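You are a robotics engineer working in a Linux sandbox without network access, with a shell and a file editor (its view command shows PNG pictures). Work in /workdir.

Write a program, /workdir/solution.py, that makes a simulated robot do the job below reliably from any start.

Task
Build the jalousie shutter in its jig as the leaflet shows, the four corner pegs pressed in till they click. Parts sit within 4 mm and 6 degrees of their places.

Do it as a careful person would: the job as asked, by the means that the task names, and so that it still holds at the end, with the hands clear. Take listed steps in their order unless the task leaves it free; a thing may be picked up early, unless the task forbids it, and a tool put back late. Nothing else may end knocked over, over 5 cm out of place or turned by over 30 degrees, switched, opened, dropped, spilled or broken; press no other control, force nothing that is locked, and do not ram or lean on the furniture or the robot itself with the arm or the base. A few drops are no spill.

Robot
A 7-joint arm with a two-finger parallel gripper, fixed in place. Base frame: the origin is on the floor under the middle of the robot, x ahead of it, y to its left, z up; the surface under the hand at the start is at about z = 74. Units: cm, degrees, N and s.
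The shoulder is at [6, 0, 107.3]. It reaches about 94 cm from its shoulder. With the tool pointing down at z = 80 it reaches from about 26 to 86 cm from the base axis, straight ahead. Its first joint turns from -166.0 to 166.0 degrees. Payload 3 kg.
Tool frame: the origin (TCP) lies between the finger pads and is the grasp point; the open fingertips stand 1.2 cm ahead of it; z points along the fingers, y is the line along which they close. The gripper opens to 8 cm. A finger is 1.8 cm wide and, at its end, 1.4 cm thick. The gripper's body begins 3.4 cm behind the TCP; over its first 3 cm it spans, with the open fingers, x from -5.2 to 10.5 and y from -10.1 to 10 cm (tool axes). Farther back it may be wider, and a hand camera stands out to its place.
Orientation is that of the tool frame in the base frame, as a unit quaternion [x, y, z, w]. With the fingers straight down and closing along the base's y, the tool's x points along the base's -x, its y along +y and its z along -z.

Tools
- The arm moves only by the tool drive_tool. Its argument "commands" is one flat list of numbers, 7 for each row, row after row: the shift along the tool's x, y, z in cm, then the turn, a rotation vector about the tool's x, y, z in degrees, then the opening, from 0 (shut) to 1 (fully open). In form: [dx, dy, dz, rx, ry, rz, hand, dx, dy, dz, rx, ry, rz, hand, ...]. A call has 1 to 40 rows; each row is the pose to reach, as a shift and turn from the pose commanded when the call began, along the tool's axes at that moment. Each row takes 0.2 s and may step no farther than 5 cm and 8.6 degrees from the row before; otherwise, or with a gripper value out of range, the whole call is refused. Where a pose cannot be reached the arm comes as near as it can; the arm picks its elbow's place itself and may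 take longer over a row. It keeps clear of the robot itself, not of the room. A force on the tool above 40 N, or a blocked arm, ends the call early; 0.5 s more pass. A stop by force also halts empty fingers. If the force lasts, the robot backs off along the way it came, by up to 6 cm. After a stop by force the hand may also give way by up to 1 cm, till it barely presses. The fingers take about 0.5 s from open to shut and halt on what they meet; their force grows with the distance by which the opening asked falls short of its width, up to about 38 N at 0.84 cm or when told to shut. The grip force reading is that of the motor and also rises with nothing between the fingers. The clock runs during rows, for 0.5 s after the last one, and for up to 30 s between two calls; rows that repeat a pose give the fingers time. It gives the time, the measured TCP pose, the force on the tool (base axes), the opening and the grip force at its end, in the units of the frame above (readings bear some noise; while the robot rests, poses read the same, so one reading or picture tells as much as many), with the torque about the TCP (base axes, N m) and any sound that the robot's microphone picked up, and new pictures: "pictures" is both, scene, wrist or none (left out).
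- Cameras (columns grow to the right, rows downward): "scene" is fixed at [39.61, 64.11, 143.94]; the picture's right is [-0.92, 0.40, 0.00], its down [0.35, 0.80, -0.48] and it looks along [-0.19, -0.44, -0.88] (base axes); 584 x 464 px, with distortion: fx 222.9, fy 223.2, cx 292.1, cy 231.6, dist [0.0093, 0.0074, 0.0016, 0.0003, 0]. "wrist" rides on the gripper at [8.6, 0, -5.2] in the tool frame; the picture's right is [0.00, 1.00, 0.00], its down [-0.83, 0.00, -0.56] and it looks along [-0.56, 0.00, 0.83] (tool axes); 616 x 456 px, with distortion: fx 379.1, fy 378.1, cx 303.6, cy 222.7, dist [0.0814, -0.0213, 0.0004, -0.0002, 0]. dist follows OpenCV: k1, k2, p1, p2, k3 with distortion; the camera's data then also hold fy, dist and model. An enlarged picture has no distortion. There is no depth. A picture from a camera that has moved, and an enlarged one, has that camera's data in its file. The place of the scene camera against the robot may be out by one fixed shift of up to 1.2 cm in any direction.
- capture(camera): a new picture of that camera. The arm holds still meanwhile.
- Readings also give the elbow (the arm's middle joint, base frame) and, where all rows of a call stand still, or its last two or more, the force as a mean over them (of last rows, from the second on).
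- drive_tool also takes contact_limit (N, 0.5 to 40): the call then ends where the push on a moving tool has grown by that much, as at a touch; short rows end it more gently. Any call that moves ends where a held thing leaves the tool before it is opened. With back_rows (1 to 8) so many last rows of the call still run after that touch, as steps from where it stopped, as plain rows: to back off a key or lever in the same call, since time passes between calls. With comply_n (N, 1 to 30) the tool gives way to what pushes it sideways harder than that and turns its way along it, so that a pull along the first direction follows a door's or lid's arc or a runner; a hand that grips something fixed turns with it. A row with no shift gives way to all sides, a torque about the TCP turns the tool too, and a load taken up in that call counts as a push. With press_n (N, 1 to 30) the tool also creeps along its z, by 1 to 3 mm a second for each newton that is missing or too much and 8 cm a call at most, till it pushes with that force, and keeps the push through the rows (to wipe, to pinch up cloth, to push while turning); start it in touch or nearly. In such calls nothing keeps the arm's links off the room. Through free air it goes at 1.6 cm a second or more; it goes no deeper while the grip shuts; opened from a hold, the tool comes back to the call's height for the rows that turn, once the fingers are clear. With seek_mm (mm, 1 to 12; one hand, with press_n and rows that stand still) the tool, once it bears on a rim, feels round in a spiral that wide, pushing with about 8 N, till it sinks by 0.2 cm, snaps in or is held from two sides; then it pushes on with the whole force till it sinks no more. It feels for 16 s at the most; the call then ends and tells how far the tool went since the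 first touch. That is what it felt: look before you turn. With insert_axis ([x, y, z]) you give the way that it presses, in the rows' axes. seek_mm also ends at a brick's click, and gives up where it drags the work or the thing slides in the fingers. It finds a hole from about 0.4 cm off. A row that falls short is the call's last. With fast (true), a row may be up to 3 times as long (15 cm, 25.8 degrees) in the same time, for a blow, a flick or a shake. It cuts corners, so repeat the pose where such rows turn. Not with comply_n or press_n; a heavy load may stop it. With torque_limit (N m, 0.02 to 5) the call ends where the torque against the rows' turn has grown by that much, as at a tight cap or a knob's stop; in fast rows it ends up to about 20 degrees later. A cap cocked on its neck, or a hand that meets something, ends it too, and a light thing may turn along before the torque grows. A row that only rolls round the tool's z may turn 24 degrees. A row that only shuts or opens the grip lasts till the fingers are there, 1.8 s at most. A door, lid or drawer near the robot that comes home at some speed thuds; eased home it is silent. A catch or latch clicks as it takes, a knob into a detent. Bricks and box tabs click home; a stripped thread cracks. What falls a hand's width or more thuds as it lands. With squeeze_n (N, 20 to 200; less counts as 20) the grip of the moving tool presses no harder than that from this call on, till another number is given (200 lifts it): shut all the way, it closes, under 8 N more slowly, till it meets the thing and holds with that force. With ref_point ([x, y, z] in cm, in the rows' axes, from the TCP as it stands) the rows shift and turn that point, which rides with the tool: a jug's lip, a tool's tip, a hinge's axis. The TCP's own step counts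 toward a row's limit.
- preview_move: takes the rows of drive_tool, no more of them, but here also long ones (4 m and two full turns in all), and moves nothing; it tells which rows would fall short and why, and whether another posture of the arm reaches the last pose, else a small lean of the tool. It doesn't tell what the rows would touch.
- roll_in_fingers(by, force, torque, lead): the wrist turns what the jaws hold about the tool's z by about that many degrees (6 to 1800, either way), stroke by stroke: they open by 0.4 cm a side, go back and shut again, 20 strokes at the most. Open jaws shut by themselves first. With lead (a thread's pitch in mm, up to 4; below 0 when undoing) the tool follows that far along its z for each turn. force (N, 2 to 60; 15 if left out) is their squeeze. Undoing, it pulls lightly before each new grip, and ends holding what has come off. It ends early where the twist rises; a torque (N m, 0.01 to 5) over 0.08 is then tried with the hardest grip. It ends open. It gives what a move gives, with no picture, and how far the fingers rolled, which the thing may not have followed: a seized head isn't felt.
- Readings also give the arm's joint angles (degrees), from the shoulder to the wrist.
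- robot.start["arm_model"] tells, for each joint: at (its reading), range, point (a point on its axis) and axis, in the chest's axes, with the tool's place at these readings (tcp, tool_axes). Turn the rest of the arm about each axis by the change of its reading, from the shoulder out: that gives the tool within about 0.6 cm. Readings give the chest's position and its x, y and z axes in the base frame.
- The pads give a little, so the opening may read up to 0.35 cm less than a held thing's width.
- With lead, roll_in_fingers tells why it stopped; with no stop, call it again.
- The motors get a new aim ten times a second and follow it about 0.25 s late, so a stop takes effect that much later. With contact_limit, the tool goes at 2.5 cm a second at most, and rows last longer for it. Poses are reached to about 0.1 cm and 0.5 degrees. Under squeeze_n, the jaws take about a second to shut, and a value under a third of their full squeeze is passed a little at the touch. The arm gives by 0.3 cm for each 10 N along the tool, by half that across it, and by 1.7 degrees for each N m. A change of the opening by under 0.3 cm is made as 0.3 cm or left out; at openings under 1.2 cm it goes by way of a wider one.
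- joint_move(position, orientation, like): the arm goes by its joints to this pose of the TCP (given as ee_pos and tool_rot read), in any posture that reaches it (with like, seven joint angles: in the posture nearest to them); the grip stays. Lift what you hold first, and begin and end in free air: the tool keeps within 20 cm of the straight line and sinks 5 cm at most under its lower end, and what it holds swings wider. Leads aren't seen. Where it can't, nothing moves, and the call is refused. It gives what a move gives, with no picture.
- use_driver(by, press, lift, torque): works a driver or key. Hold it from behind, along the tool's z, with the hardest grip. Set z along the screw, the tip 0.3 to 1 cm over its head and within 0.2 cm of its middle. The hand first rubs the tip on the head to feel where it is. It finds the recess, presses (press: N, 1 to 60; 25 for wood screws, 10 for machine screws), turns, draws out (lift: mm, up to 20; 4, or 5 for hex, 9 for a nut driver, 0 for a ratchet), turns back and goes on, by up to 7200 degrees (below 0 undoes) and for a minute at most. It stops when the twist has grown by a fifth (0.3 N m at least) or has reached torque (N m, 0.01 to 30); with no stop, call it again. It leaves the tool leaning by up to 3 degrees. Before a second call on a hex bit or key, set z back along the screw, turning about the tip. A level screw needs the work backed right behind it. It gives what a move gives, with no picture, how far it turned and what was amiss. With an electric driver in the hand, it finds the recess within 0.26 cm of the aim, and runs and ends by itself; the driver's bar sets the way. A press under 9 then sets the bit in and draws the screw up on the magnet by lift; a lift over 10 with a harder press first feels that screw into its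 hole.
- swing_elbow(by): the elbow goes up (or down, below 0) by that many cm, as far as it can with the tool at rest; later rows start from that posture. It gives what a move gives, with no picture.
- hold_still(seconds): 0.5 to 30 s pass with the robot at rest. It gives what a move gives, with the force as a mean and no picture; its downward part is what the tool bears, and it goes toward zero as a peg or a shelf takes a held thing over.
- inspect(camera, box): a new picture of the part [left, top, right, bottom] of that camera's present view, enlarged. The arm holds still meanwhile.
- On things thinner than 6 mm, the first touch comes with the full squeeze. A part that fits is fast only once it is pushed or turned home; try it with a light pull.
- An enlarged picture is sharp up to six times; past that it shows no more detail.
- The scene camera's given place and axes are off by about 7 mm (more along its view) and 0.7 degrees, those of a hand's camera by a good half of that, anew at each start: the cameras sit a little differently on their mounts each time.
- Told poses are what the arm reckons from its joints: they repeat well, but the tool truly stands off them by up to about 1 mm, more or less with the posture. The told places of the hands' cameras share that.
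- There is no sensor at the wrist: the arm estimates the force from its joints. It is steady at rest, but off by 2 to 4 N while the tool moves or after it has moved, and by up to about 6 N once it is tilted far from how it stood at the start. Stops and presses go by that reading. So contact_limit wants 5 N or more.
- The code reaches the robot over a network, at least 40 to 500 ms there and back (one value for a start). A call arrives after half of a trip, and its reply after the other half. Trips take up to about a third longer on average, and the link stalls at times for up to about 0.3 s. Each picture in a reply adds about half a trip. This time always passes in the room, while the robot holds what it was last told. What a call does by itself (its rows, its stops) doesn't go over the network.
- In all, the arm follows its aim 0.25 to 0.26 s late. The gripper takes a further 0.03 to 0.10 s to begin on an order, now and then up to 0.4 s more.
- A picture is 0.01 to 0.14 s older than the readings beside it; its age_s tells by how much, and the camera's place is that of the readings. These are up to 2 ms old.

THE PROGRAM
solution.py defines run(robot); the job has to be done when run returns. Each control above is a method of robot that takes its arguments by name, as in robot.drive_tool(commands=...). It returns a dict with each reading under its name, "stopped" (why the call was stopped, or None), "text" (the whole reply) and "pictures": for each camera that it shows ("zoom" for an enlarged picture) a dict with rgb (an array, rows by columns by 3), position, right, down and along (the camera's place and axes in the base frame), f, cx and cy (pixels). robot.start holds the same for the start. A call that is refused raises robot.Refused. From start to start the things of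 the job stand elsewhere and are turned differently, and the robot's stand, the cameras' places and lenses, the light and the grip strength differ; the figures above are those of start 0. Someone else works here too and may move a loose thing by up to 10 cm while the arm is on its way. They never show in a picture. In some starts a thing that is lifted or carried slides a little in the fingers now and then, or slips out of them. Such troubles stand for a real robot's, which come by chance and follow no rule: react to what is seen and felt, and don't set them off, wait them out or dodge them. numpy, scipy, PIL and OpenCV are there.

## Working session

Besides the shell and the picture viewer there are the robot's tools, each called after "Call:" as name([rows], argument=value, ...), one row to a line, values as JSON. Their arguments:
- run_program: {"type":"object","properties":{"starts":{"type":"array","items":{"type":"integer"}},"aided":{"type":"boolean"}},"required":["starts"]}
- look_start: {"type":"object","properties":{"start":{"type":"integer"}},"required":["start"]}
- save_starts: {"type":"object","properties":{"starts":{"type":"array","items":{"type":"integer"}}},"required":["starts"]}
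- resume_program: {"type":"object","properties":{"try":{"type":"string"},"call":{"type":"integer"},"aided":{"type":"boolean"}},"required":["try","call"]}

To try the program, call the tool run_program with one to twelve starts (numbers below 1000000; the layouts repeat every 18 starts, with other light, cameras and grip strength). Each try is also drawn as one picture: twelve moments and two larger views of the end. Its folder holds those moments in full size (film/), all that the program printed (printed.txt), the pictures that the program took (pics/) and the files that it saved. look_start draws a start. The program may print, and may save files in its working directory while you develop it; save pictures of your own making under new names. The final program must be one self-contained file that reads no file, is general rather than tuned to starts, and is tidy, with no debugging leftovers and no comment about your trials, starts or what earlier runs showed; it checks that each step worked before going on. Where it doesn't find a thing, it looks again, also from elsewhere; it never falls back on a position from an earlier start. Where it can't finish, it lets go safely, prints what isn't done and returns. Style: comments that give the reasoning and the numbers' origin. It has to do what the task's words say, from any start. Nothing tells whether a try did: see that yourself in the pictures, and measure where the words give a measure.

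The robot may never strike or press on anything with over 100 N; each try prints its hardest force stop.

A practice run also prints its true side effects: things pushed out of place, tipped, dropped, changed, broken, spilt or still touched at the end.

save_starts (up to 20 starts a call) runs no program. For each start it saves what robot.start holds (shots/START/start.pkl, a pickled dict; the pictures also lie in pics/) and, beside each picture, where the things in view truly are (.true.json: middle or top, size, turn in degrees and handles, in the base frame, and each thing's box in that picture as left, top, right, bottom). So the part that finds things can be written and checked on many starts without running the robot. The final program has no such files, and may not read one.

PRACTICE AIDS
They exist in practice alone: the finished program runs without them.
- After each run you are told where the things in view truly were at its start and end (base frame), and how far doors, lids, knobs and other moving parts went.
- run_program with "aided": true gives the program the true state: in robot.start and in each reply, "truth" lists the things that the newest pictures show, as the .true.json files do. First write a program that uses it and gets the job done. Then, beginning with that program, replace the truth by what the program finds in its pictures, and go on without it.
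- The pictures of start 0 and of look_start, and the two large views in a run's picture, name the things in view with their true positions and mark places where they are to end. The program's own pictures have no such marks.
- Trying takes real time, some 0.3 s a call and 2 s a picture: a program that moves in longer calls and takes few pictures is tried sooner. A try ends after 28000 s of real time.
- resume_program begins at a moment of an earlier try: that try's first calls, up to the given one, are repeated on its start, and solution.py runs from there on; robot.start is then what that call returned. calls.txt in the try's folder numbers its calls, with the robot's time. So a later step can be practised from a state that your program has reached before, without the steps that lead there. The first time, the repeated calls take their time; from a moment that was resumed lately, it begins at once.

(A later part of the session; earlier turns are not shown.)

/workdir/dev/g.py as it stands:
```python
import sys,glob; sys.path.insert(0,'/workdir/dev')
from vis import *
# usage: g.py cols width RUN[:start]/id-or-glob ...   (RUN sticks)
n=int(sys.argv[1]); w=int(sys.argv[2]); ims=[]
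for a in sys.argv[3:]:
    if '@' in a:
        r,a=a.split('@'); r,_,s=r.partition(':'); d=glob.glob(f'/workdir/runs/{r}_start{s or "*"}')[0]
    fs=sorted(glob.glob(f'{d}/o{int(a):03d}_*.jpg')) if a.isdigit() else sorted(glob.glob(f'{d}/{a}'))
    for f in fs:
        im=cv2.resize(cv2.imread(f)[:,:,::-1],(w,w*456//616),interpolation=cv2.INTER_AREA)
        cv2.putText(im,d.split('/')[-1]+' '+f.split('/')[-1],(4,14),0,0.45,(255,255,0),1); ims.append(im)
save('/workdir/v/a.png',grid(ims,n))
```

```bash
cd /workdir && cat src/e_hands.py src/d_job.py
```

```text
# ---------------------------------------------------------------------------------------------
# Taking, carrying and setting down
# ---------------------------------------------------------------------------------------------

class Grip:
    """How a kind of part is taken; in each list the best value comes first.

    offsets: from its middle toward the camera, which bring its far end into the picture.
    bites: how far the fingertips reach down from its top. plays: between each pad and the part.
    spread: how far it may sit off the planned place in the fingers, along its own axes.
    proof: how much better the picture has to fit before it is believed to have turned in them.
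    """

    def __init__(self, offsets, bites, plays, spread, proof=0.08):
        self.offsets, self.bites, self.plays, self.spread, self.proof = offsets, bites, plays, spread, proof


LONG = (0.2, 0.1, 0.3, 0.3, 2.0, 0.3)
GRIPS = {'rail': Grip((2.5, 3.5, 4.5, 1.5, 5.5, 0), (2.0, 1.3), (0.5, 0.25), LONG),
         'stile': Grip((0, 1, -1, 2, -2, 3.5, 5, 7, 9, 11), (2.0, 1.3), (0.5, 0.25), LONG),
         'cover strip': Grip((9, 10, 11, 8, 6.5, 5, 3, 1, 12.5), (0.85,), (0.5, 0.25), LONG),
         'slat': Grip((2, 3, 4, 5, 1, 0, 6), (1.85, 1.2), (0.2,), (0.05, 0.1, 0.15, 0.3, 1.0, 0.3)),
         # By its shank, with the head just over the pads. Their groove keeps it in line.
         'peg': Grip((0,), (3.3,), (0.8, 0.55), (0.05, 0.1, 0.15, 0.3, 0.3, 0.01), 0.25)}
ROOM = 0.3               # clearance that the hand should keep
CLOSE_FIT = (0.15, 0.1, 0.05, 0.02, 0.0, 0.0)


def fingertips_at(pose, heading=0.0, lean=0.0):
    """The tool over the pose's origin, with the lowest corner of its fingertips level with it."""
    height = FINGERTIP * np.cos(np.radians(lean)) + 0.9 * np.sin(np.radians(abs(lean)))
    return pose @ shift(z=height) @ facing_down(heading, lean)


def grasps(part):
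    """The ways to take the part as it lies: cost, the tool's pose in its frame, width and play."""
    grip, roll, (width, height) = GRIPS[part.shape.name], part.roll(), part.section()
    if part.shape is PEG and part.pose[2, 2] < 0.7:
        # A lying peg is taken with the fingers leaning toward its tip as far as the camera allows.
        frame = turn(z=bearing(part.pose[2, :3])) @ turn(y=90) @ turn(z=180)
        for lean, along in itertools.product((-28, -24, -20), (0.1, -0.4)):
            yield lean + 28 - along, fingertips_at(frame @ shift(along, 0, -0.45), 0, lean), SHANK_WIDTH, 0.6
        return
    width, plays = (SHANK_WIDTH if part.shape is PEG else width), ((0.5, 0.25) if roll % 180 else grip.plays)
    # A peg is round, so it can be taken from any side, but the pads' groove wants it upright.
    yaws, leans = (range(0, 360, 15), [0]) if part.shape is PEG else ((0, 180), range(-24, 25, 4))
    for yaw, lean, (a, along), (b, bite), (c, play) in itertools.product(
            yaws, leans, *map(enumerate, (grip.offsets, grip.bites, plays))):
        spot = turn(x=roll) @ turn(z=yaw) @ shift(-along, 0, height / 2 - min(bite, height - 0.12))
        yield a + 5 * b + 2 * c + max(lean / 4, -lean / 2), fingertips_at(spot, 0, lean), width, play


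class Hands:
    def __init__(self, arm, bench):
        self.arm, self.bench = arm, bench
        self.origin = None       # the pose from which the load was taken
        self.settled = None      # where it should sit in the fingers, but for small errors
        self.blocked = []        # poses of the tool where the fingers didn't get round a part
        self.told = np.eye(4)    # from true poses to those that the arm has to be told hereabouts

    def tool_for(self, place):
        """The pose to tell the arm that brings the load to this place in the jig's frame."""
        return self.told @ self.bench.jig.pose @ place @ inv(self.arm.load.pose)

    def cost(self, tool, opening, others):
        """Grows where the hand is cramped or its last joint nears a limit; endless where it can't go."""
        room = clearance(tool, opening, others) if self.arm.reaches(tool) else -1.0
        tries = sum(norm(tool[:3, 3] - pose[:3, 3]) < 1.5 and abs(tool[:3, 1] @ pose[:3, 1]) > 0.93 for pose in self.blocked)
        if room < -0.1 or tries > 1:
            return np.inf
        return 40 * max(0.0, ROOM - room) + abs(self.arm.twist(tool) + 30) / 60 + 10 * tries

    def plan(self, part, places, holder=None):
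        """The least cost of bringing the part to one of the places, with its grasp, width, play and place."""
        others = self.bench.obstacles(holder or part)
        if holder:
            # The next slat doesn't count: it stands loosely, and leans away from the finger.
            others.append(Thing(holder_shape(part.shape, self.bench.left_in(holder, part) * (part.shape is PEG)), holder.pose))
        best = (np.inf,)
        for cost, grasp, width, play in sorted(grasps(part), key=lambda way: way[0]):
            if cost < best[0]:
                cost += self.cost(part.pose @ grasp, width + 2 * play, others)
            for place in places:
                if cost < best[0]:
                    total = cost + self.cost(self.bench.jig.pose @ place @ grasp, width + 2 * play, others)
                    best = (total, grasp, width, play, place) if total < best[0] else best
        return best

    def take(self, parts, places_for, holder=None):
        """Lifts the handiest of the parts, which may stand in a holder. Gives the place to bring it to."""
        arm, bench, name = self.arm, self.bench, parts[0].shape.name
        part, (cost, *way) = min(((part, self.plan(part, places_for(part.shape), holder)) for part in parts),
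                                 key=lambda pair: pair[1][0] + 0.3 * norm(pair[0].pose[:3, 3] - bench.jig.pose[:3, 3]))
        source = holder or part
        if not way:
            self.drag(source)
            raise Mishap(f'the fingers could not get at the {name}')
        grasp, width, play, place = way
        dbg('plan', name, round(cost, 1), 'grasp', grasp[:3, 3], 'lean', tilt_and_heading(grasp), way[1:3], loud=cost > 7)  #DBG
        if holder:
            seat, left = inv(holder.pose) @ part.pose, bench.left_in(holder, part)
            rest = [Thing(holder_shape(part.shape, left), holder.pose)]

        def backed_off(distance):
            return shift(*(distance * way_out(part.pose @ grasp))) @ part.pose @ grasp

        arm.asked = width + 2 * play
        distance = max(2.5, norm(arm.over(backed_off(0), bench.top + 0.6) - backed_off(0)))
        arm.travel(backed_off(distance), bench.top + 2.3, exact=True, picture=True)
        view = arm.view()
        there = bench.track(source, view, bench.besides(source), LIKELY)
        if there and holder:
            part.pose, rest[0].pose = holder.pose @ seat, holder.pose
            there = bench.track(part, view, bench.besides(holder) + rest, LIKELY)
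        show('close', view, [source])  #DBG
        if not there:
            bench.lose(source)
            raise Mishap(f'the {name} is no longer where it was')
        arm.move(backed_off(distance - 0.6), exact=True)
        if arm.feel(backed_off(0), 6.0) > 0.25 or not -0.4 < arm.set_opening(0.0) - width < 0.3:
            self.blocked.append(backed_off(0))
            arm.set_opening(width + 2 * play)
            arm.withdraw(distance)
            bench.lose(source)
            raise Mishap(f'the fingers did not get round the {name}')
        bench.loose.remove(source)
        if holder:
            bench.seats[part.shape] = left
            (bench.loose if left else bench.emptied).extend(rest)
        arm.load = Thing(part.shape, inv(grasp))
        self.origin, self.settled, self.told = part.pose, arm.load.pose, np.eye(4)
        arm.withdraw(max(3.0, norm(arm.over(arm.aim, self.floor()) - arm.aim)), picture=True)
        self.in_hand(arm.view())
        return place

    def floor(self):
        """The load is carried above this height. Held off its middle, its far end may sink."""
        return self.bench.top + 1.5 + 0.2 * abs(inv(self.arm.load.pose)[0, 3])

    def in_hand(self, view):
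        """Measures how the load sits in the fingers, and tells how well the picture bears that out."""
        load, others = self.arm.load, self.bench.fixed
        shape, grip = load.shape, GRIPS[load.shape.name]
        last, settled = view.tool @ load.pose, view.tool @ self.settled
        spread = np.array(grip.spread)[[0, 2, 1, 3, 5, 4] if abs(load.pose[1, 2]) > 0.7 else slice(6)]      # held on its side
        pose = refine([view], shape, last, spread, others, CLOSE_FIT, settled)
        score = sharpness(view, shape, pose, others)
        dbg('tight', offset(settled, pose), round(score, 2))  #DBG
        # Between flat pads a part can only sink or be pushed up, and turn about them.
        pads, up = view.tool.copy(), way_out(view.tool)
        pads[:3, 0], pads[:3, 2] = np.cross(pads[:3, 1], up), up
        for along, swing, proof in ((0, 0, 0.06), (0.1, 20, grip.proof)):
            if score + proof < 1:
                slides = (span(along, 0.1), [0], np.arange(-1.8, 0.65, 0.1), [0], span(swing, 0.5), [0])
                slid = best_nearby(view, shape, last, slides, 0.05, others, pads)
                slid = refine([view], shape, slid, spread, others, CLOSE_FIT)
                dbg('slid', offset(pads, slid @ inv(settled) @ pads), round(score, 2), round(sharpness(view, shape, slid, others), 2), loud=sharpness(view, shape, slid, others) > score + proof)  #DBG
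                if sharpness(view, shape, slid, others) > score + proof:
                    pose, score, self.settled = slid, sharpness(view, shape, slid, others), inv(view.tool) @ slid
        show('held', view, [Thing(shape, pose)])  #DBG
        if score < 0.55: dbg('in hand', shape.name, round(score, 2), _N[1], loud=True)  #DBG
        load.pose = inv(view.tool) @ pose
        return score

    def measure(self, doubt, least=0.0):
        """Measures the load and the work in one picture. Gives the view, and the load's place in the jig.

        doubt: how much of the arm's own error may have changed since the last time.
        """
        arm, bench = self.arm, self.bench
        view = arm.view()
        view.pose, view.tool = inv(self.told) @ view.pose, inv(self.told) @ view.tool
        score = self.in_hand(view)
        before = view.pose  #DBG
        self.told = self.told @ register(view, bench.fixed, [Thing(arm.load.shape, view.tool @ arm.load.pose)], doubt=doubt)
        dbg('register', offset(before, view.pose))  #DBG
        show('hover', view, bench.fixed + [Thing(arm.load.shape, view.tool @ arm.load.pose)])  #DBG
        if score < least:
            raise Mishap(f'the {arm.load.shape.name} does not sit in the fingers as it should')
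        return view, inv(bench.jig.pose) @ view.tool @ arm.load.pose

    def carry(self, place, least=0.4):
        """Brings the load over this place of the jig's frame."""
        arm, jig = self.arm, self.bench.jig.pose
        self.told = np.eye(4)
        goal = arm.over(self.tool_for(place), self.floor())
        # A long part is turned in front of the jig's middle, so that it swings clear of the leaflet.
        vias = [shift(*(-(place[1, 3] + 6) * jig[:3, 1])) @ goal] * int(arm.load.shape.size[0] > 30 and place[1, 3] > -5)
        arm.travel(goal, self.floor(), *vias, step=3.0, picture=True, exact=True)
        self.measure(1.0, least)

    def line_up(self, place):
        """Brings the load to this place, from just above, till a picture shows it there. Gives that view."""
        for _ in range(3):
            self.arm.move(self.tool_for(place), step=1.5, exact=True, picture=True)
            view, seen = self.measure(0.5, 0.4)
            corners = self.arm.load.shape.corners
            dbg('line up', offset(place, seen))  #DBG
            if abs(apply(seen, corners) - apply(place, corners)).max() < 0.3:
                break
        return view

    def release(self, opening):
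        self.arm.set_opening(opening)
        self.arm.withdraw(3.0)

    def set_down(self, place):
        """Lowers the load at this place till it touches, and lets it go."""
        arm, bench = self.arm, self.bench
        self.carry(place, 0.0)
        goal = self.tool_for(place)
        arm.move(shift(*(3 * way_out(goal))) @ goal, exact=True, contact_limit=10)
        arm.feel(raised(goal, -0.2), 6.0)
        self.release(arm.reply['opening'] + 1.0)

    def put_back(self):
        self.set_down(inv(self.bench.jig.pose) @ self.origin)

    def poke(self, point, headings, leans=range(0, 25, 4)):
        """The best pose with shut fingertips on this point; it and the headings are in the jig's frame."""
        jig, others = self.bench.jig.pose, self.bench.obstacles()
        poses = [(abs(lean), fingertips_at(jig @ shift(*point), heading, lean)) for heading in headings for lean in leans]
        return min(poses, key=lambda way: way[0] + self.cost(raised(way[1], 0.5), 0.0, others))[1]

    # -- Parts that lie awkwardly ----------------------------------------------------------

    def touch(self, tool, above):
        """Comes down on this pose with shut fingers from so far above. Gives how far short it touched."""
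        self.arm.asked = 0.0
        self.arm.travel(raised(tool, above), self.bench.top + 2.3, exact=True)
        return self.arm.feel(tool, 6.0)

    def drag(self, thing):
        """Slides a thing that the fingers can't get at into the open, with the shut fingertips on its top."""
        arm, bench, jig, length = self.arm, self.bench, self.bench.jig.pose, thing.shape.size[0]
        if thing.shape.name not in GRIPS or thing.shape is PEG:
            return bench.lose(thing)
        (width, height), frame = thing.section(), inv(jig) @ thing.pose @ turn(x=thing.roll())
        outline = np.array(list(itertools.product(np.linspace(-0.5, 0.5, 25) * length, (-width / 2, width / 2), [0])))
        flanks = np.array([(x, side * (width / 2 + 1), 0.1) for x in (-2, 0, 2) for side in (-1, 1)])

        def merit(step):
            frames = np.array([shift(*(share * step)) @ frame for share in (0.25, 0.5, 0.75, 1)])
            free = bench.room(frames, outline, thing).min() > -0.1 and bench.on_table(frames[-1:], length)[0]
            remote = max(0.0, norm((jig @ frames[-1])[:2, 3] - arm.shoulder[:2]) - 72)
            return 5 * free + min(2.0, bench.room(frames[-1:], flanks, thing)[0]) - 0.1 * norm(step) - 0.3 * remote

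        step = max((turn(z=angle)[:3, 0] * distance for angle in range(0, 360, 15) for distance in (2, 3.5, 5, 8)), key=merit)
        heading = bearing(frame[:3, 0])
        spots = [apply(frame, (x, 0, height / 2)) for x in sorted(np.linspace(-0.38, 0.38, 9) * length, key=abs)]
        tools = [self.poke(spot, (heading, heading + 180)) for spot in spots]
        tool = next((tool for tool in tools if self.cost(raised(tool, 0.5), 0.0, bench.obstacles()) < 8), None)
        bench.lose(thing)
        dbg('drag', thing.shape.name, xyy(frame), step, merit(step), tool is not None, loud=True)  #DBG
< truncated lines 255-262 >
...s side or back by a quarter turn toward its feet.

        The hand is too wide to do that with the part in its grip, and pushed from the side the part
        would only slide. So the shut fingertips press 0.5 behind its far top edge and lead it over.
        A site is a frame on the table at its far bottom edge, with x the way that it rolls.
        """
        arm, bench, jig = self.arm, self.bench, self.bench.jig.pose
        (width, height), length, others = part.section(), part.shape.size[0], bench.obstacles(part)
        poses = [shift(-width / 2, 0, height / 2) @ turn(z=yaw) @ turn(x=-part.roll()) for yaw in (90, -90)]
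        poses = [pose for pose in poses if part.shape is STRIP or pose[0, 2] < 0.5]
        # The arc runs 0.27 inside the part at first, for a push of about 10 N. Its foot then slips back by up to 2.
        angles = np.linspace(0, np.degrees(np.arctan2(width, height)) + 12, 16)
        arc = [turn(y=angle)[:3, :3] @ (-0.5, 0, height - np.interp(angle, (20, 45), (0.27, 0))) + 1.4 * X for angle in angles]
        outline = np.array(list(itertools.product(np.linspace(-width - 1, height, 4), np.linspace(-0.5, 0.5, 25) * length, [0.5])))

        def fingers(site):
            """The cost of the push at this site, and its rows; the last one stands off the part."""
            ways = [[fingertips_at(jig @ site @ shift(*spot), heading) for spot in (*arc, arc[-1] + 1.2 * X)] for heading in (90, -90)]
            return min(((max(self.cost(row, 0.0, others) for row in rows[::4]), rows) for rows in ways), key=lambda way: way[0])

        def usable(sites):
            rooms = bench.room(sites, outline, part)
            return [site for site in sites[np.argsort(-rooms)[:min(20, (rooms > 0).sum())]] if fingers(site)[0] < 8]

        own = [inv(jig) @ part.pose @ inv(pose) for pose in poses]
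        own = [shift(*site[:3, 3]) @ turn(z=bearing(site[:3, 0])) for site in own if site[2, 2] > 0.999 and site[2, 3] < 0.3]
        site = next(iter(usable(np.array(own))), None) if own else None
        if site is None:
            pairs = [(site, site @ pose) for site in usable(bench.sites(length)) for pose in poses]
            place = self.take([part], lambda shape: [pair[1] for pair in pairs])
            site = next(pair[0] for pair in pairs if pair[1] is place)
            self.set_down(place)
        else:
            self.told = np.eye(4)
            bench.lose(part)
        rows = [self.told @ row for row in fingers(site)[1]]
        short = self.touch(raised(rows[0], -0.2), 2.0) - 0.47
        dbg('stand up', part.shape.name, part.roll(), xyy(site), round(short, 2), loud=True)  #DBG
        if abs(short) < 0.35:
            arm.drive([raised(row, short) for row in rows[:1] * 4 + rows + rows[-1:]])
        arm.withdraw(4.0)


# ---------------------------------------------------------------------------------------------
# The bench: what lies where
# ---------------------------------------------------------------------------------------------

TABLE = 74.0
TALLEST = 6.2            # over the table: the pegs in their block, and the tallest thing at the start
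SURE = 0.7               # true finds have a quality of about 0.9 and more, false ones under 0.65
LIKELY = 0.55            # enough for a thing that is expected at that very place
HOLDERS = {SLAT: 'rack', PEG: 'block'}


class Bench:
    def __init__(self, arm):
        self.arm, self.table = arm, TABLE
        self.jig, self.built, self.loose = None, [], []
        self.emptied = []        # holders with nothing left in them
        self.lost = []           # things as they were last seen, to be sought there
        self.seats = {SLAT: list(RACK_SEATS), PEG: list(BLOCK_SEATS)}       # the holders' filled ones
        self.area = None         # an outline within which there is surely table

    @property
    def fixed(self):
        return [self.jig, *self.built]

    @property
    def top(self):
        return max([self.table + TALLEST] + [thing.corners[:, 2].max() for thing in self.loose])

    def besides(self, *things):
        return [thing for thing in self.fixed + self.loose + self.emptied if thing not in things]

    def obstacles(self, *things):
        """All but these things, and the table; it is set 0.2 low, as the fingertips may come nearer to it."""
        slab = Shape('table', None, [box((-99, 99), (-99, 99), (-9, -PLATE - 0.2))], None, [])
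        return self.besides(*things) + [Thing(slab, self.jig.pose)]

    def known(self, name):
        return [thing for thing in self.loose if thing.shape.name == name]

    def placed(self, name):
        return [thing for thing in self.built if thing.shape.name == name]

    def unseen(self, kind):
        """How many parts of this kind aren't accounted for."""
        return KIT[kind] - len(self.placed(kind.name) + self.known(kind.name) + self.seats.get(kind, []))

    def left_in(self, holder, part):
        """The holder's filled seats, but for this part's."""
        return [seat for seat in self.seats[part.shape] if norm((holder.pose @ seat - part.pose)[:3, 3]) > 1]

    def lose(self, thing):
        self.loose.remove(thing)
        self.lost.append(thing)

    # -- Looking ---------------------------------------------------------------------------

    def look(self, pose):
        self.arm.asked = FULL_OPENING
        self.arm.travel(pose, self.top + 2.3, picture=True)
        view = self.arm.view()
        self.arm.straighten()
        return view

    def look_at(self, point, distance, headings, leans=range(-25, 35, 5)):
        """Looks at a point of the jig's frame, as steeply as the arm can; headings are the jig's too."""
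        for lean, heading in itertools.product(leans, headings):
            pose = self.jig.pose @ facing_down(heading, lean)
            pose[:3, 3] = apply(self.jig.pose, point) - pose[:3, :3] @ apply(CAMERA, distance * Z)
            if self.arm.reaches(pose):
                return self.look(pose)
        return self.look(self.arm.aim)

    def spot_jig(self):
        """Finds the jig in the scene picture, and makes sure of it with the hand camera. Gives that view."""
        robot, first, rest = self.arm.robot, self.arm.aim, shift(z=TABLE + PLATE)
        for swing in (0, -35, 35, -70):
            # Swung aside, the arm hides something else, and the hand camera sees another part of the table.
            views = [self.look(turn(z=swing) @ first)] if swing else []
            views.append(View((robot.capture(camera='scene') if swing else robot.start)['pictures']['scene']))
            for _, pose in itertools.chain(*(search(view, JIG, rest, (0, 0), 95, step=1.5, count=3)[:2] for view in views)):
                away = pose[:2, 1] @ (pose[:2, 3] - self.arm.shoulder[:2]) > 0
                self.jig = Thing(JIG, at_height(pose @ turn(z=180 * (not away)), TABLE + PLATE))
                view = self.look_at((0, 0, 0), 36, [90])
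                for _, pose in search(view, JIG, rest, self.jig.pose[:3, 3], 4, step=0.7, count=2):
                    # Till the camera is calibrated, the jig may seem up to 1.5 higher or lower than it is.
                    pose = best_nearby(view, JIG, pose, (*[span(1.5, 0.3)] * 3, [0], [0], span(2, 1)), 0.15)
                    pose = refine([view], JIG, pose, [1, 1, 1, 1, 1, 3])
                    dbg('spot', round(quality(view, JIG, pose), 2), loud=quality(view, JIG, pose) < 0.75)  #DBG
                    if quality(view, JIG, pose) > LIKELY:
                        yaw = bearing(self.jig.pose[:3, 0])
                        yaw += wrap(2 * (bearing(pose[:3, 0]) - yaw)) / 2
                        self.jig.pose = shift(*pose[:2, 3], TABLE + PLATE) @ turn(z=yaw)
                        return view
        raise Mishap('the jig is not to be seen')

    def explore(self):
        """Finds the jig, calibrates the hand camera on it and looks for the parts on either side."""
        self.arm.mount = np.eye(4)
        views = [self.spot_jig(), self.look_at((30, 0, 0), 42, [80]), self.look_at((0, -3, 0), 35, [90], [15, 5])]
        views += [self.look(self.jig.pose @ shift(0, -4, 24) @ facing_down(heading)) for heading in (60, 160, 260)]
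        views.append(self.look_at((-29, 0, 0), 44, [270]))
        self.arm.mount, self.jig.pose = calibrate(views, self.jig.pose)
        dbg('mount', offset(np.eye(4), self.arm.mount), 'jig', xyy(self.jig.pose))  #DBG
        if np.median([quality(view, JIG, self.jig.pose) for view in views]) < LIKELY:
            raise Mishap('the views of the jig do not agree')
        self.table = self.jig.pose[2, 3] - PLATE
        for view in (views[1], views[6], views[0], views[5]):
            view.pose, view.tool = view.told @ self.arm.mount, view.told @ inv(CAMERA)
            self.survey(view)
        self.area = cv2.convexHull(np.vstack([thing.corners[:, :2] for thing in self.besides()]).astype(np.float32))

    def track(self, thing, view, others, least=SURE):
        """Fits the thing anew near its last place, and tells whether it is there."""
        pose = refine([view], thing.shape, thing.pose, level_spread(thing.pose, 0.5, 0.1), others,
                      (0.4, 0.3, 0.2, 0.1, 0.05, 0, 0))
        score = quality(view, thing.shape, pose, others)
        dbg('track', thing.shape.name, offset(thing.pose, pose), round(score, 2))  #DBG
        if score > least:
            thing.pose = pose
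        return score > least

    def survey(self, view, kinds=(RAIL, STILE, STRIP)):
        """Forgets the loose things that this view shows to be gone, and looks for missing ones that stand on the table."""
        for thing in list(self.loose):
            others = self.besides(thing)
            if shown(view, thing.shape, thing.pose, others) > 0.8 and not self.track(thing, view, others):
                self.loose.remove(thing)
        wanted = [(holder_shape(kind, seats), 0.0, 1 - len(self.known(HOLDERS[kind])))
                  for kind, seats in self.seats.items() if seats]
        wanted += [(kind, kind.size[2] / 2, self.unseen(kind)) for kind in kinds]
        for shape, rest, count in wanted:
            if count < 1:
                continue
            # A holder that is partly empty differs from itself turned round.
            turns = 180 if shape in KIT or np.allclose(shape.corners.mean(0)[:2], 0) else 360
            hits = search(view, shape, shift(z=self.table + rest), self.jig.pose[:3, 3], 75, turns=turns, others=self.besides())
            dbg('search', shape.name, [(round(q, 2), xyy(inv(self.jig.pose) @ p).round(1).tolist()) for q, p in hits if q > 0.5])  #DBG
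            for score, pose in hits:
                thing, others = Thing(shape, pose), self.besides()
                if count and score > SURE and shown(view, shape, pose, others) > 0.8 and not overlaps(thing, others):
                    thing = slotted(thing, [view]) if shape is STILE else thing
                    if thing:
                        self.loose.append(thing)
                        count -= 1
        show('survey', view, self.loose)  #DBG

    def look_around(self, pose):
        self.survey(self.look_at((inv(self.jig.pose) @ pose)[:3, 3] * (1, 1, 0), 44, [90, 270]))

    def find_fallen(self, kind, near):
        """Looks from three sides for a part that may lie anyhow, and on anything, near this pose."""
        point = (inv(self.jig.pose) @ near)[:3, 3] * (1, 1, 0)
        # The hand stays on the side of the jig's near edge, away from the leaflet and the walls.
        heading = bearing(point - (0, -30, 0))
        views = [self.look_at(point, 38, [heading, heading + 180])]
        self.survey(views[0], ())
        for side in (-1, 1):
            views.append(self.look_at(point, 33, heading + side * np.array([60, 45, 30]), range(-10, 35, 5)))
        score, pose = hunt(views, kind, at_height(near, self.table)[:3, 3], self.besides())
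        dbg('hunt', kind.name, round(score, 2), None if pose is None else offset(self.jig.pose, pose), loud=True)  #DBG
        for view in views: show('hunt', view, self.besides() + [Thing(kind, pose)] * (pose is not None))  #DBG
        if score < LIKELY:
            return
        part = Thing(kind, pose)
        if kind in (SLAT, STRIP) and pose[2, 2] < 0:
            part.pose = pose @ turn(x=180)
        if kind is STILE and not part.roll():
            part = slotted(part, views)
        if part:
            self.loose.append(part)

    def find(self, name, kind):
        """The loose things of this name, one at least; kind is it, or stands in it."""
        places = [self.jig.pose @ shift(x, y) for x, y in itertools.product((0, 24, -24, 44, -44), (-12, 8))]
        for place in places:
            if not self.known(name):
                self.look_around(place)
        if not self.known(name) and name != kind.name:
            # The holder isn't filled as it should be, so its parts are sought one by one.
            self.seats[kind] = []
            raise Mishap(f'the {name} is not to be seen')
        for place in places:
            if not self.known(name):
                self.find_fallen(kind, place)
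        if not self.known(name):
            raise Mishap(f'no {name} is to be seen')
        return self.known(name)

    def seek(self, kind):
        """Looks for the parts of this kind, and for holders, where they were lost or let go."""
        lost, self.lost, self.arm.let_go = self.lost + [self.arm.let_go] * bool(self.arm.let_go), [], None
        for thing in lost:
            if kind not in HOLDERS or thing.shape.name in HOLDERS.values():
                self.look_around(thing.pose)
            if self.unseen(kind):
                self.find_fallen(kind, thing.pose)

    # -- Free room -------------------------------------------------------------------------

    def on_table(self, frames, length):
        """Which of the jig's frames have table under this length along their x."""
        ends = apply_each(frames, np.array([-X, X]) * 0.42 * length)
        inside = [all(cv2.pointPolygonTest(self.area, tuple(end[:2]), False) > 0 for end in pair)
                  for pair in apply(self.jig.pose, ends)]
        # The leaflet stands behind the jig, from y = 14 on.
        return inside & (ends[..., 1].max(1) < 12)

    def sites(self, length):
        """Frames all over the table, in the jig's frame, with room for this length along their y and 4 behind."""
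        frames = from_six(list(itertools.product(range(-50, 51, 2), range(-22, 9, 2), [-PLATE], [0], [0], range(0, 360, 15))))
        return frames[self.on_table(frames @ turn(z=90), length) & self.on_table(frames @ shift(-4) @ turn(z=90), length)]

    def room(self, frames, points, part):
        """For each frame, how near its points come to anything but the part."""
        points = apply_each(self.jig.pose @ frames, points).reshape(-1, 3)
        return np.min([thing.distance(points) for thing in self.besides(part)], axis=0).reshape(len(frames), -1).min(1)
```

```bash
cd /workdir && sed -n 50,75p runs/029_start7/log.txt; python3 dev/g.py 3 600 029@o013_held o014_hover o015_tip o016_tip o017_slat o019_hunt o030_tip o031_tip o032_slat
```

```text
  [ o013_held ]
register [-0.02  0.   -0.    0.01 -0.01  0.01]
  [ o014_hover ]
flat [-0.03  0.02 -0.   -0.06  0.1  -0.03]
  t=244.7 [34.06 59.43 80.21] miss [ 0.03  0.03  0.04 -0.06  0.06 -0.05] F [0.7, -1.2, 0.1] op 4.59 0.0 j [ 72  40  -8 102   8  38  14] {}  
  t=246.0 [34.05 59.39 83.23] miss [-0.02  0.05  0.04 -0.04  0.04 -0.04] F [1.0, -0.6, 1.0] op 4.59 0.1 j [ 72  37  -8 103   7  40  15] {}  
  t=251.4 [33.52 62.62 82.5 ] miss [ 0.05 -0.04 -0.02 -0.16 -0.12 -0.03] F [1.6, 0.1, -0.8] op 0.0 22.4 j [ 58  42   9  95  -9  44 -64] {}  
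  t=252.9 [33.59 62.63 80.98] miss [ 0.01  0.02 -0.04 -0.16 -0.12 -0.03] F [1.2, 1.0, -1.1] op 0.0 22.5 j [ 58  44   9  94 -10  42 -63] {'contact_limit': 6.0}  
  [ o015_tip ]
  t=255.6 [33.07 63.08 79.61] miss [ 0.06 -0.03  0.02 -0.16 -0.12 -0.03] F [1.3, 0.0, 1.1] op 0.0 22.6 j [ 59  46   9  93 -10  41 -63] {'contact_limit': 12}  
  [ o016_tip ]
  t=257.2 [33.12 63.06 82.67] miss [-0.01  0.02  0.09 -0.05 -0.02 -0.05] F [1.1, 0.3, 0.8] op 0.0 22.8 j [ 58  42  10  94 -10  44 -63] {}  
  t=261.9 [32.37 61.83 93.56] miss [-0.07 -0.04 -0.   -0.08  0.33 -0.08] F [2.6, -0.4, -0.9] op 8.0 0.0 j [  50   24   17  114  -40   24 -127] {'pictures': 'wrist'}  
slat check [-0.06 -0.    3.55 -0.07 -0.24 -0.03] 0.31
  [ o017_slat ]
MISHAP t 261.9 pic 17 at [-10.79  -1.47  18.4   89.91]
  t=268.2 [ 35.06  60.35 103.74] miss [-0.02  0.06 -0.07  0.32 -0.01  0.06] F [0.5, -2.0, 0.7] op 8.0 0.1 j [ 62  43   3  57   0 103  -3] {}  
  t=269.6 [ 35.14  60.3  104.25] miss [-0.01  0.   -0.07 -0.19 -0.03  0.17] F [0.8, -1.4, 1.2] op 8.0 0.2 j [ 63  46   2  50   0 108   4] {'pictures': 'wrist'}  
track block [-0.01 -0.03 -0.02 -0.   -0.   -0.04] 0.94
  [ o018_survey ]
  t=273.1 [29.55 60.86 98.67] miss [ 0.13  0.    0.09  0.21 -0.32 -0.34] F [1.5, 0.7, 1.0] op 8.0 0.0 j [71 25 -6 96 13 64 60] {'pictures': 'wrist'}  
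  t=278.5 [38.45 55.63 98.69] miss [ 0.02 -0.01  0.09 -0.14 -0.16 -0.03] F [-0.8, -2.1, 0.7] op 8.0 0.1 j [ 59  24   4  97 -11  64 -52] {'pictures': 'wrist'}  
hunt slat 0.92 [-8.15 -0.04  4.07 69.34 69.35 69.37]
  [ o019_hunt ]
  [ o020_hunt ]
  [ o021_hunt ]Traceback (most recent call last):
  File "/workdir/dev/g.py", line 12, in <module>
    save('/workdir/v/a.png',grid(ims,n))
                            ~~~~^^^^^^^
  File "/workdir/dev/vis.py", line 33, in grid
    return np.vstack([np.hstack(ims[i:i+n]) for i in range(0,len(ims),n)])
           ~~~~~~~~~^^^^^^^^^^^^^^^^^^^^^^^^^^^^^^^^^^^^^^^^^^^^^^^^^^^^^^
    return _nx.concatenate(arrs, 0, dtype=dtype, casting=casting)
           ~~~~~~~~~~~~~~~^^^^^^^^^^^^^^^^^^^^^^^^^^^^^^^^^^^^^^^
ValueError: need at least one array to concatenate
```

```bash
cd /workdir && cat dev/g.py; cat src/c_arm.py
```

```text
import sys,glob; sys.path.insert(0,'/workdir/dev')
from vis import *
# usage: g.py cols width RUN[:start]/id-or-glob ...   (RUN sticks)
n=int(sys.argv[1]); w=int(sys.argv[2]); ims=[]
for a in sys.argv[3:]:
    if '@' in a:
        r,a=a.split('@'); r,_,s=r.partition(':'); d=glob.glob(f'/workdir/runs/{r}_start{s or "*"}')[0]
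    fs=sorted(glob.glob(f'{d}/o{int(a):03d}_*.jpg')) if a.isdigit() else sorted(glob.glob(f'{d}/{a}'))
    for f in fs:
        im=cv2.resize(cv2.imread(f)[:,:,::-1],(w,w*456//616),interpolation=cv2.INTER_AREA)
        cv2.putText(im,d.split('/')[-1]+' '+f.split('/')[-1],(4,14),0,0.45,(255,255,0),1); ims.append(im)
save('/workdir/v/a.png',grid(ims,n))
# ---------------------------------------------------------------------------------------------
# The arm
# ---------------------------------------------------------------------------------------------

FULL_OPENING = 8.0
FINGERTIP = 1.2                          # ahead of the TCP
CAMERA = shift(8.6, 0.0, -5.2) @ turn(y=-34.37) @ turn(z=90)     # as given, in the tool's frame


def facing_down(heading=0.0, lean=0.0):
    """The tool's attitude with the camera looking toward heading and the fingers leaning that way."""
    return turn(z=heading) @ turn(y=180 - lean)


def tilt_and_heading(pose):
    """Splits the tool's attitude into a turn about the vertical and then a tilt about a level axis."""
    axis = np.cross(-Z, pose[:3, 2])
    tilt = axis / (norm(axis) + 1e-12) * np.degrees(np.arctan2(norm(axis), -pose[2, 2]))
    return tilt, bearing(-(turn(*-tilt) @ pose)[:3, 0])


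def hand_points(opening):
    """Points on the fingers and on the underside of the hand, in the tool's frame."""
    # A finger is 1.4 thick at its end, 1.8 at the top of its pad, and flares to 2.6.
    backs = [(np.interp(-z, (-1.2, 0.8, 2.4), (1.4, 1.8, 2.6)), z) for z in np.linspace(1.2, -2.4, 10)]
    fingers = [(x, side * (opening / 2 + y), z) for x in (-0.9, 0, 0.9) for side in (-1, 1)
               for y, z in ((0, 1.2), (0.7, 1.2), *backs)]
    body = [(x, y, -3.45) for x in (-2, 0, 2) for y in np.linspace(-9.4, 9.4, 39)]
    corners = [(x, y, z) for x in (-2, 0, 2) for y in (-10.1, 10.1) for z in np.arange(-4.3, -9, -0.5)]
    brackets = [(x, y, z) for x, z in ((-5.2, -4.4), (9.9, -4.9)) for y in np.linspace(-3, 3, 7)]
    return np.array(fingers + body + corners + brackets)


def clearance(tool, opening, things):
    """How near the hand comes to any of the things."""
    points = apply(tool, hand_points(opening))
    return min(thing.distance(points).min() for thing in things)


def way_out(tool):
    """The steepest way up that stays between the pads."""
    way = Z - tool[2, 1] * tool[:3, 1]
    return way / norm(way)


class Mishap(Exception):
    """A step went wrong and may be tried again."""


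class Arm:
    def __init__(self, robot):
        self.robot, self.reply = robot, robot.start
        self.shoulder = np.add(robot.start['chest position'], (6.0, 0.0, 0.0))
        self.aim, self.asked = self.pose, FULL_OPENING
        self.load = None                 # the held part, in the tool's frame
        self.let_go = None               # the part that last left the fingers, where it did so
        self.mount = np.eye(4)           # the hand camera's true pose against its told one
        self.camera_shifts = []

    @property
    def pose(self):
        pose = shift(*self.reply['ee_pos'])
        pose[:3, :3] = Rotation.from_quat(self.reply['tool_rot']).as_matrix()
        return pose

    def twist(self, pose):
        """About what the last joint reads at this pose; its range is -209 to 119."""
        return wrap(bearing(pose[:3, 3] - self.shoulder) - tilt_and_heading(pose)[1], -225)

    def reaches(self, pose):
        # The last joint lies 20.7 behind the TCP and 8.8 beside the wrist's centre, which the arm
        # holds easily from 28 to 69.5 from the shoulder.
        flange = pose[:3, 3] - 20.7 * pose[:3, 2] - self.shoulder
        stretch = np.hypot(norm(flange[:2]) - 8.8, flange[2])
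        return 28 < stretch < 69.5 and -190 < self.twist(pose) < 106

    def drive(self, poses, **options):
        """Runs through the poses, one a row. Tells whether it got there without a stop."""
        rows = [np.r_[offset(self.aim, pose), self.asked / FULL_OPENING] for pose in poses]
        try:
            self.reply = self.robot.drive_tool(commands=np.ravel(rows).tolist(), **options)
        except self.robot.Refused as refusal:
            raise Mishap(f'the arm refused a move ({refusal})') from refusal
        log_call(self, poses[-1], options)  #DBG
        # Rows count from the commanded pose, which isn't told. It is tracked, and pulled toward the
        # noisier reading a little at a time; after a stop only the reading is left.
        miss = offset(poses[-1], self.pose)
        followed = not self.reply['stopped'] and norm(miss[:3]) < 0.2 and norm(miss[3:]) < 0.8
        self.aim = poses[-1] @ from_six(0.3 * miss) if followed else self.pose
        if self.load and (self.reply['opening'] < 0.15 or 'left the tool' in (self.reply['stopped'] or '')):
            self.unload()
            raise Mishap(f'a {self.let_go.shape.name} slipped out of the fingers')
        return not self.reply['stopped'] and norm(miss[:3]) < 1.0 and norm(miss[3:]) < 2.0

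    def path(self, start, end, step):
        """Rows from start to end that ease in and out and turn the way the last joint allows."""
        first, last = (np.r_[tilt_and_heading(pose)[0], bearing(pose[:3, 3] - self.shoulder) - self.twist(pose)]
                       for pose in (start, end))
        count = int(1.3 * max(norm(end[:3, 3] - start[:3, 3]) / step, norm(last - first) / 7.5)) + 1
        poses = []
        for k in range(1, count + 1):
            share = k / count - 0.3 * np.sin(2 * np.pi * k / count) / (2 * np.pi)
            attitude = first + share * (last - first)
            pose = turn(*attitude[:3]) @ facing_down(attitude[3])
            pose[:3, 3] = start[:3, 3] + share * (end[:3, 3] - start[:3, 3])
            poses.append(pose)
        return poses

    def move(self, *stations, step=4.0, picture=False, exact=False, **options):
        """Goes straight from station to station, with a row's rest at each as the arm lags."""
        poses = []
        for start, end in zip((self.aim, *stations), stations):
            poses += self.path(start, end, step) + [end]
        if exact:
            # The arm drops the last 0.7 mm and 0.35 degrees of a move that fades out, so end briskly.
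            poses[-1:] = [raised(stations[-1], 0.3) @ turn(z=1.5)] * 2 + [stations[-1]] * 2
        if picture:
            poses.append(stations[-1])
        while poses:
            # A call holds 40 rows, and its turns are only unambiguous up to half a turn.
            count = next((k for k, pose in enumerate(poses[:40]) if norm(offset(self.aim, pose)[3:]) > 160), 40)
            rows, poses = poses[:count], poses[count:]
            if not self.drive(rows, **options, **({'pictures': 'wrist'} if picture and not poses else {})):
                return False
        return True

    def over(self, pose, floor):
        """The pose, raised as far as it takes to keep the hand and its load above floor."""
        points = np.vstack([hand_points(self.asked)] + ([self.load.corners] if self.load else []))
        return raised(pose, max(0.0, floor - apply(pose, points)[:, 2].min()))

    def travel(self, goal, floor, *vias, **options):
        """Goes to the goal by way of the vias, keeping above floor except for straight up and down."""
        stations = [self.over(pose, floor) for pose in (self.aim, *vias, goal)]
        up, down = (station[2, 3] > pose[2, 3] + 0.1 for station, pose in ((stations[0], self.aim), (stations[-1], goal)))
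        if not self.move(*stations[1 - up:len(stations) - 1 + down], goal, **options):
            raise Mishap('the arm did not get to where it was sent')

    def feel(self, goal, limit=8.0):
        """Creeps to the goal till something is touched. Gives how far short of it the tool stands."""
        way = goal[:3, 3] - self.aim[:3, 3]
        self.move(goal, step=0.5, contact_limit=limit)
        return (goal[:3, 3] - self.pose[:3, 3]) @ way / norm(way)

    def straighten(self):
        """Puts the elbow back on top; it wanders aside over many moves, and that costs reach."""
        if abs(self.reply['joint angles'][2]) > 20:
            self.reply = self.robot.swing_elbow(by=15.0)
            log_call(self, self.aim, {'swing': 1})  #DBG
            self.aim = self.pose

    def set_opening(self, opening):
        self.unload()
        self.asked = opening
        self.drive([self.aim] * 2)
        return self.reply['opening']

    def unload(self):
        if self.load:
            self.load, self.let_go = None, Thing(self.load.shape, self.pose @ self.load.pose)

    def withdraw(self, distance, **options):
        self.move(shift(*(distance * way_out(self.aim))) @ self.aim, step=1.5, **options)

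    def press(self, poses, force, way=-Z, **options):
        """Runs through the poses while it bears this way with this force."""
        self.drive(poses, press_n=force, insert_axis=(way @ self.aim[:3, :3]).tolist(), **options)

    def view(self):
        """The hand camera's picture of this moment."""
        pictures = self.reply.get('pictures') or {}
        if 'wrist' not in pictures:
            pictures = self.robot.capture(camera='wrist')['pictures']
        picture = pictures['wrist']
        # The camera's told place is steadier than the tool's reading, but has one shift against it.
        self.camera_shifts.append(picture['position'] - (self.pose @ CAMERA)[:3, 3])
        view = View({**picture, 'position': picture['position'] - np.median(self.camera_shifts, axis=0)}, self.mount)
        view.tool, view.opening = view.told @ inv(CAMERA), self.reply['opening']
        if norm(self.aim - view.tool) < 0.2:
            self.aim = self.aim @ from_six(0.6 * offset(self.aim, view.tool))
        return view
```

```bash
cd /workdir && python3 dev/g.py 3 600 029@13 14 15 16 17 19 30 31 32
```

```text
(no output)
```

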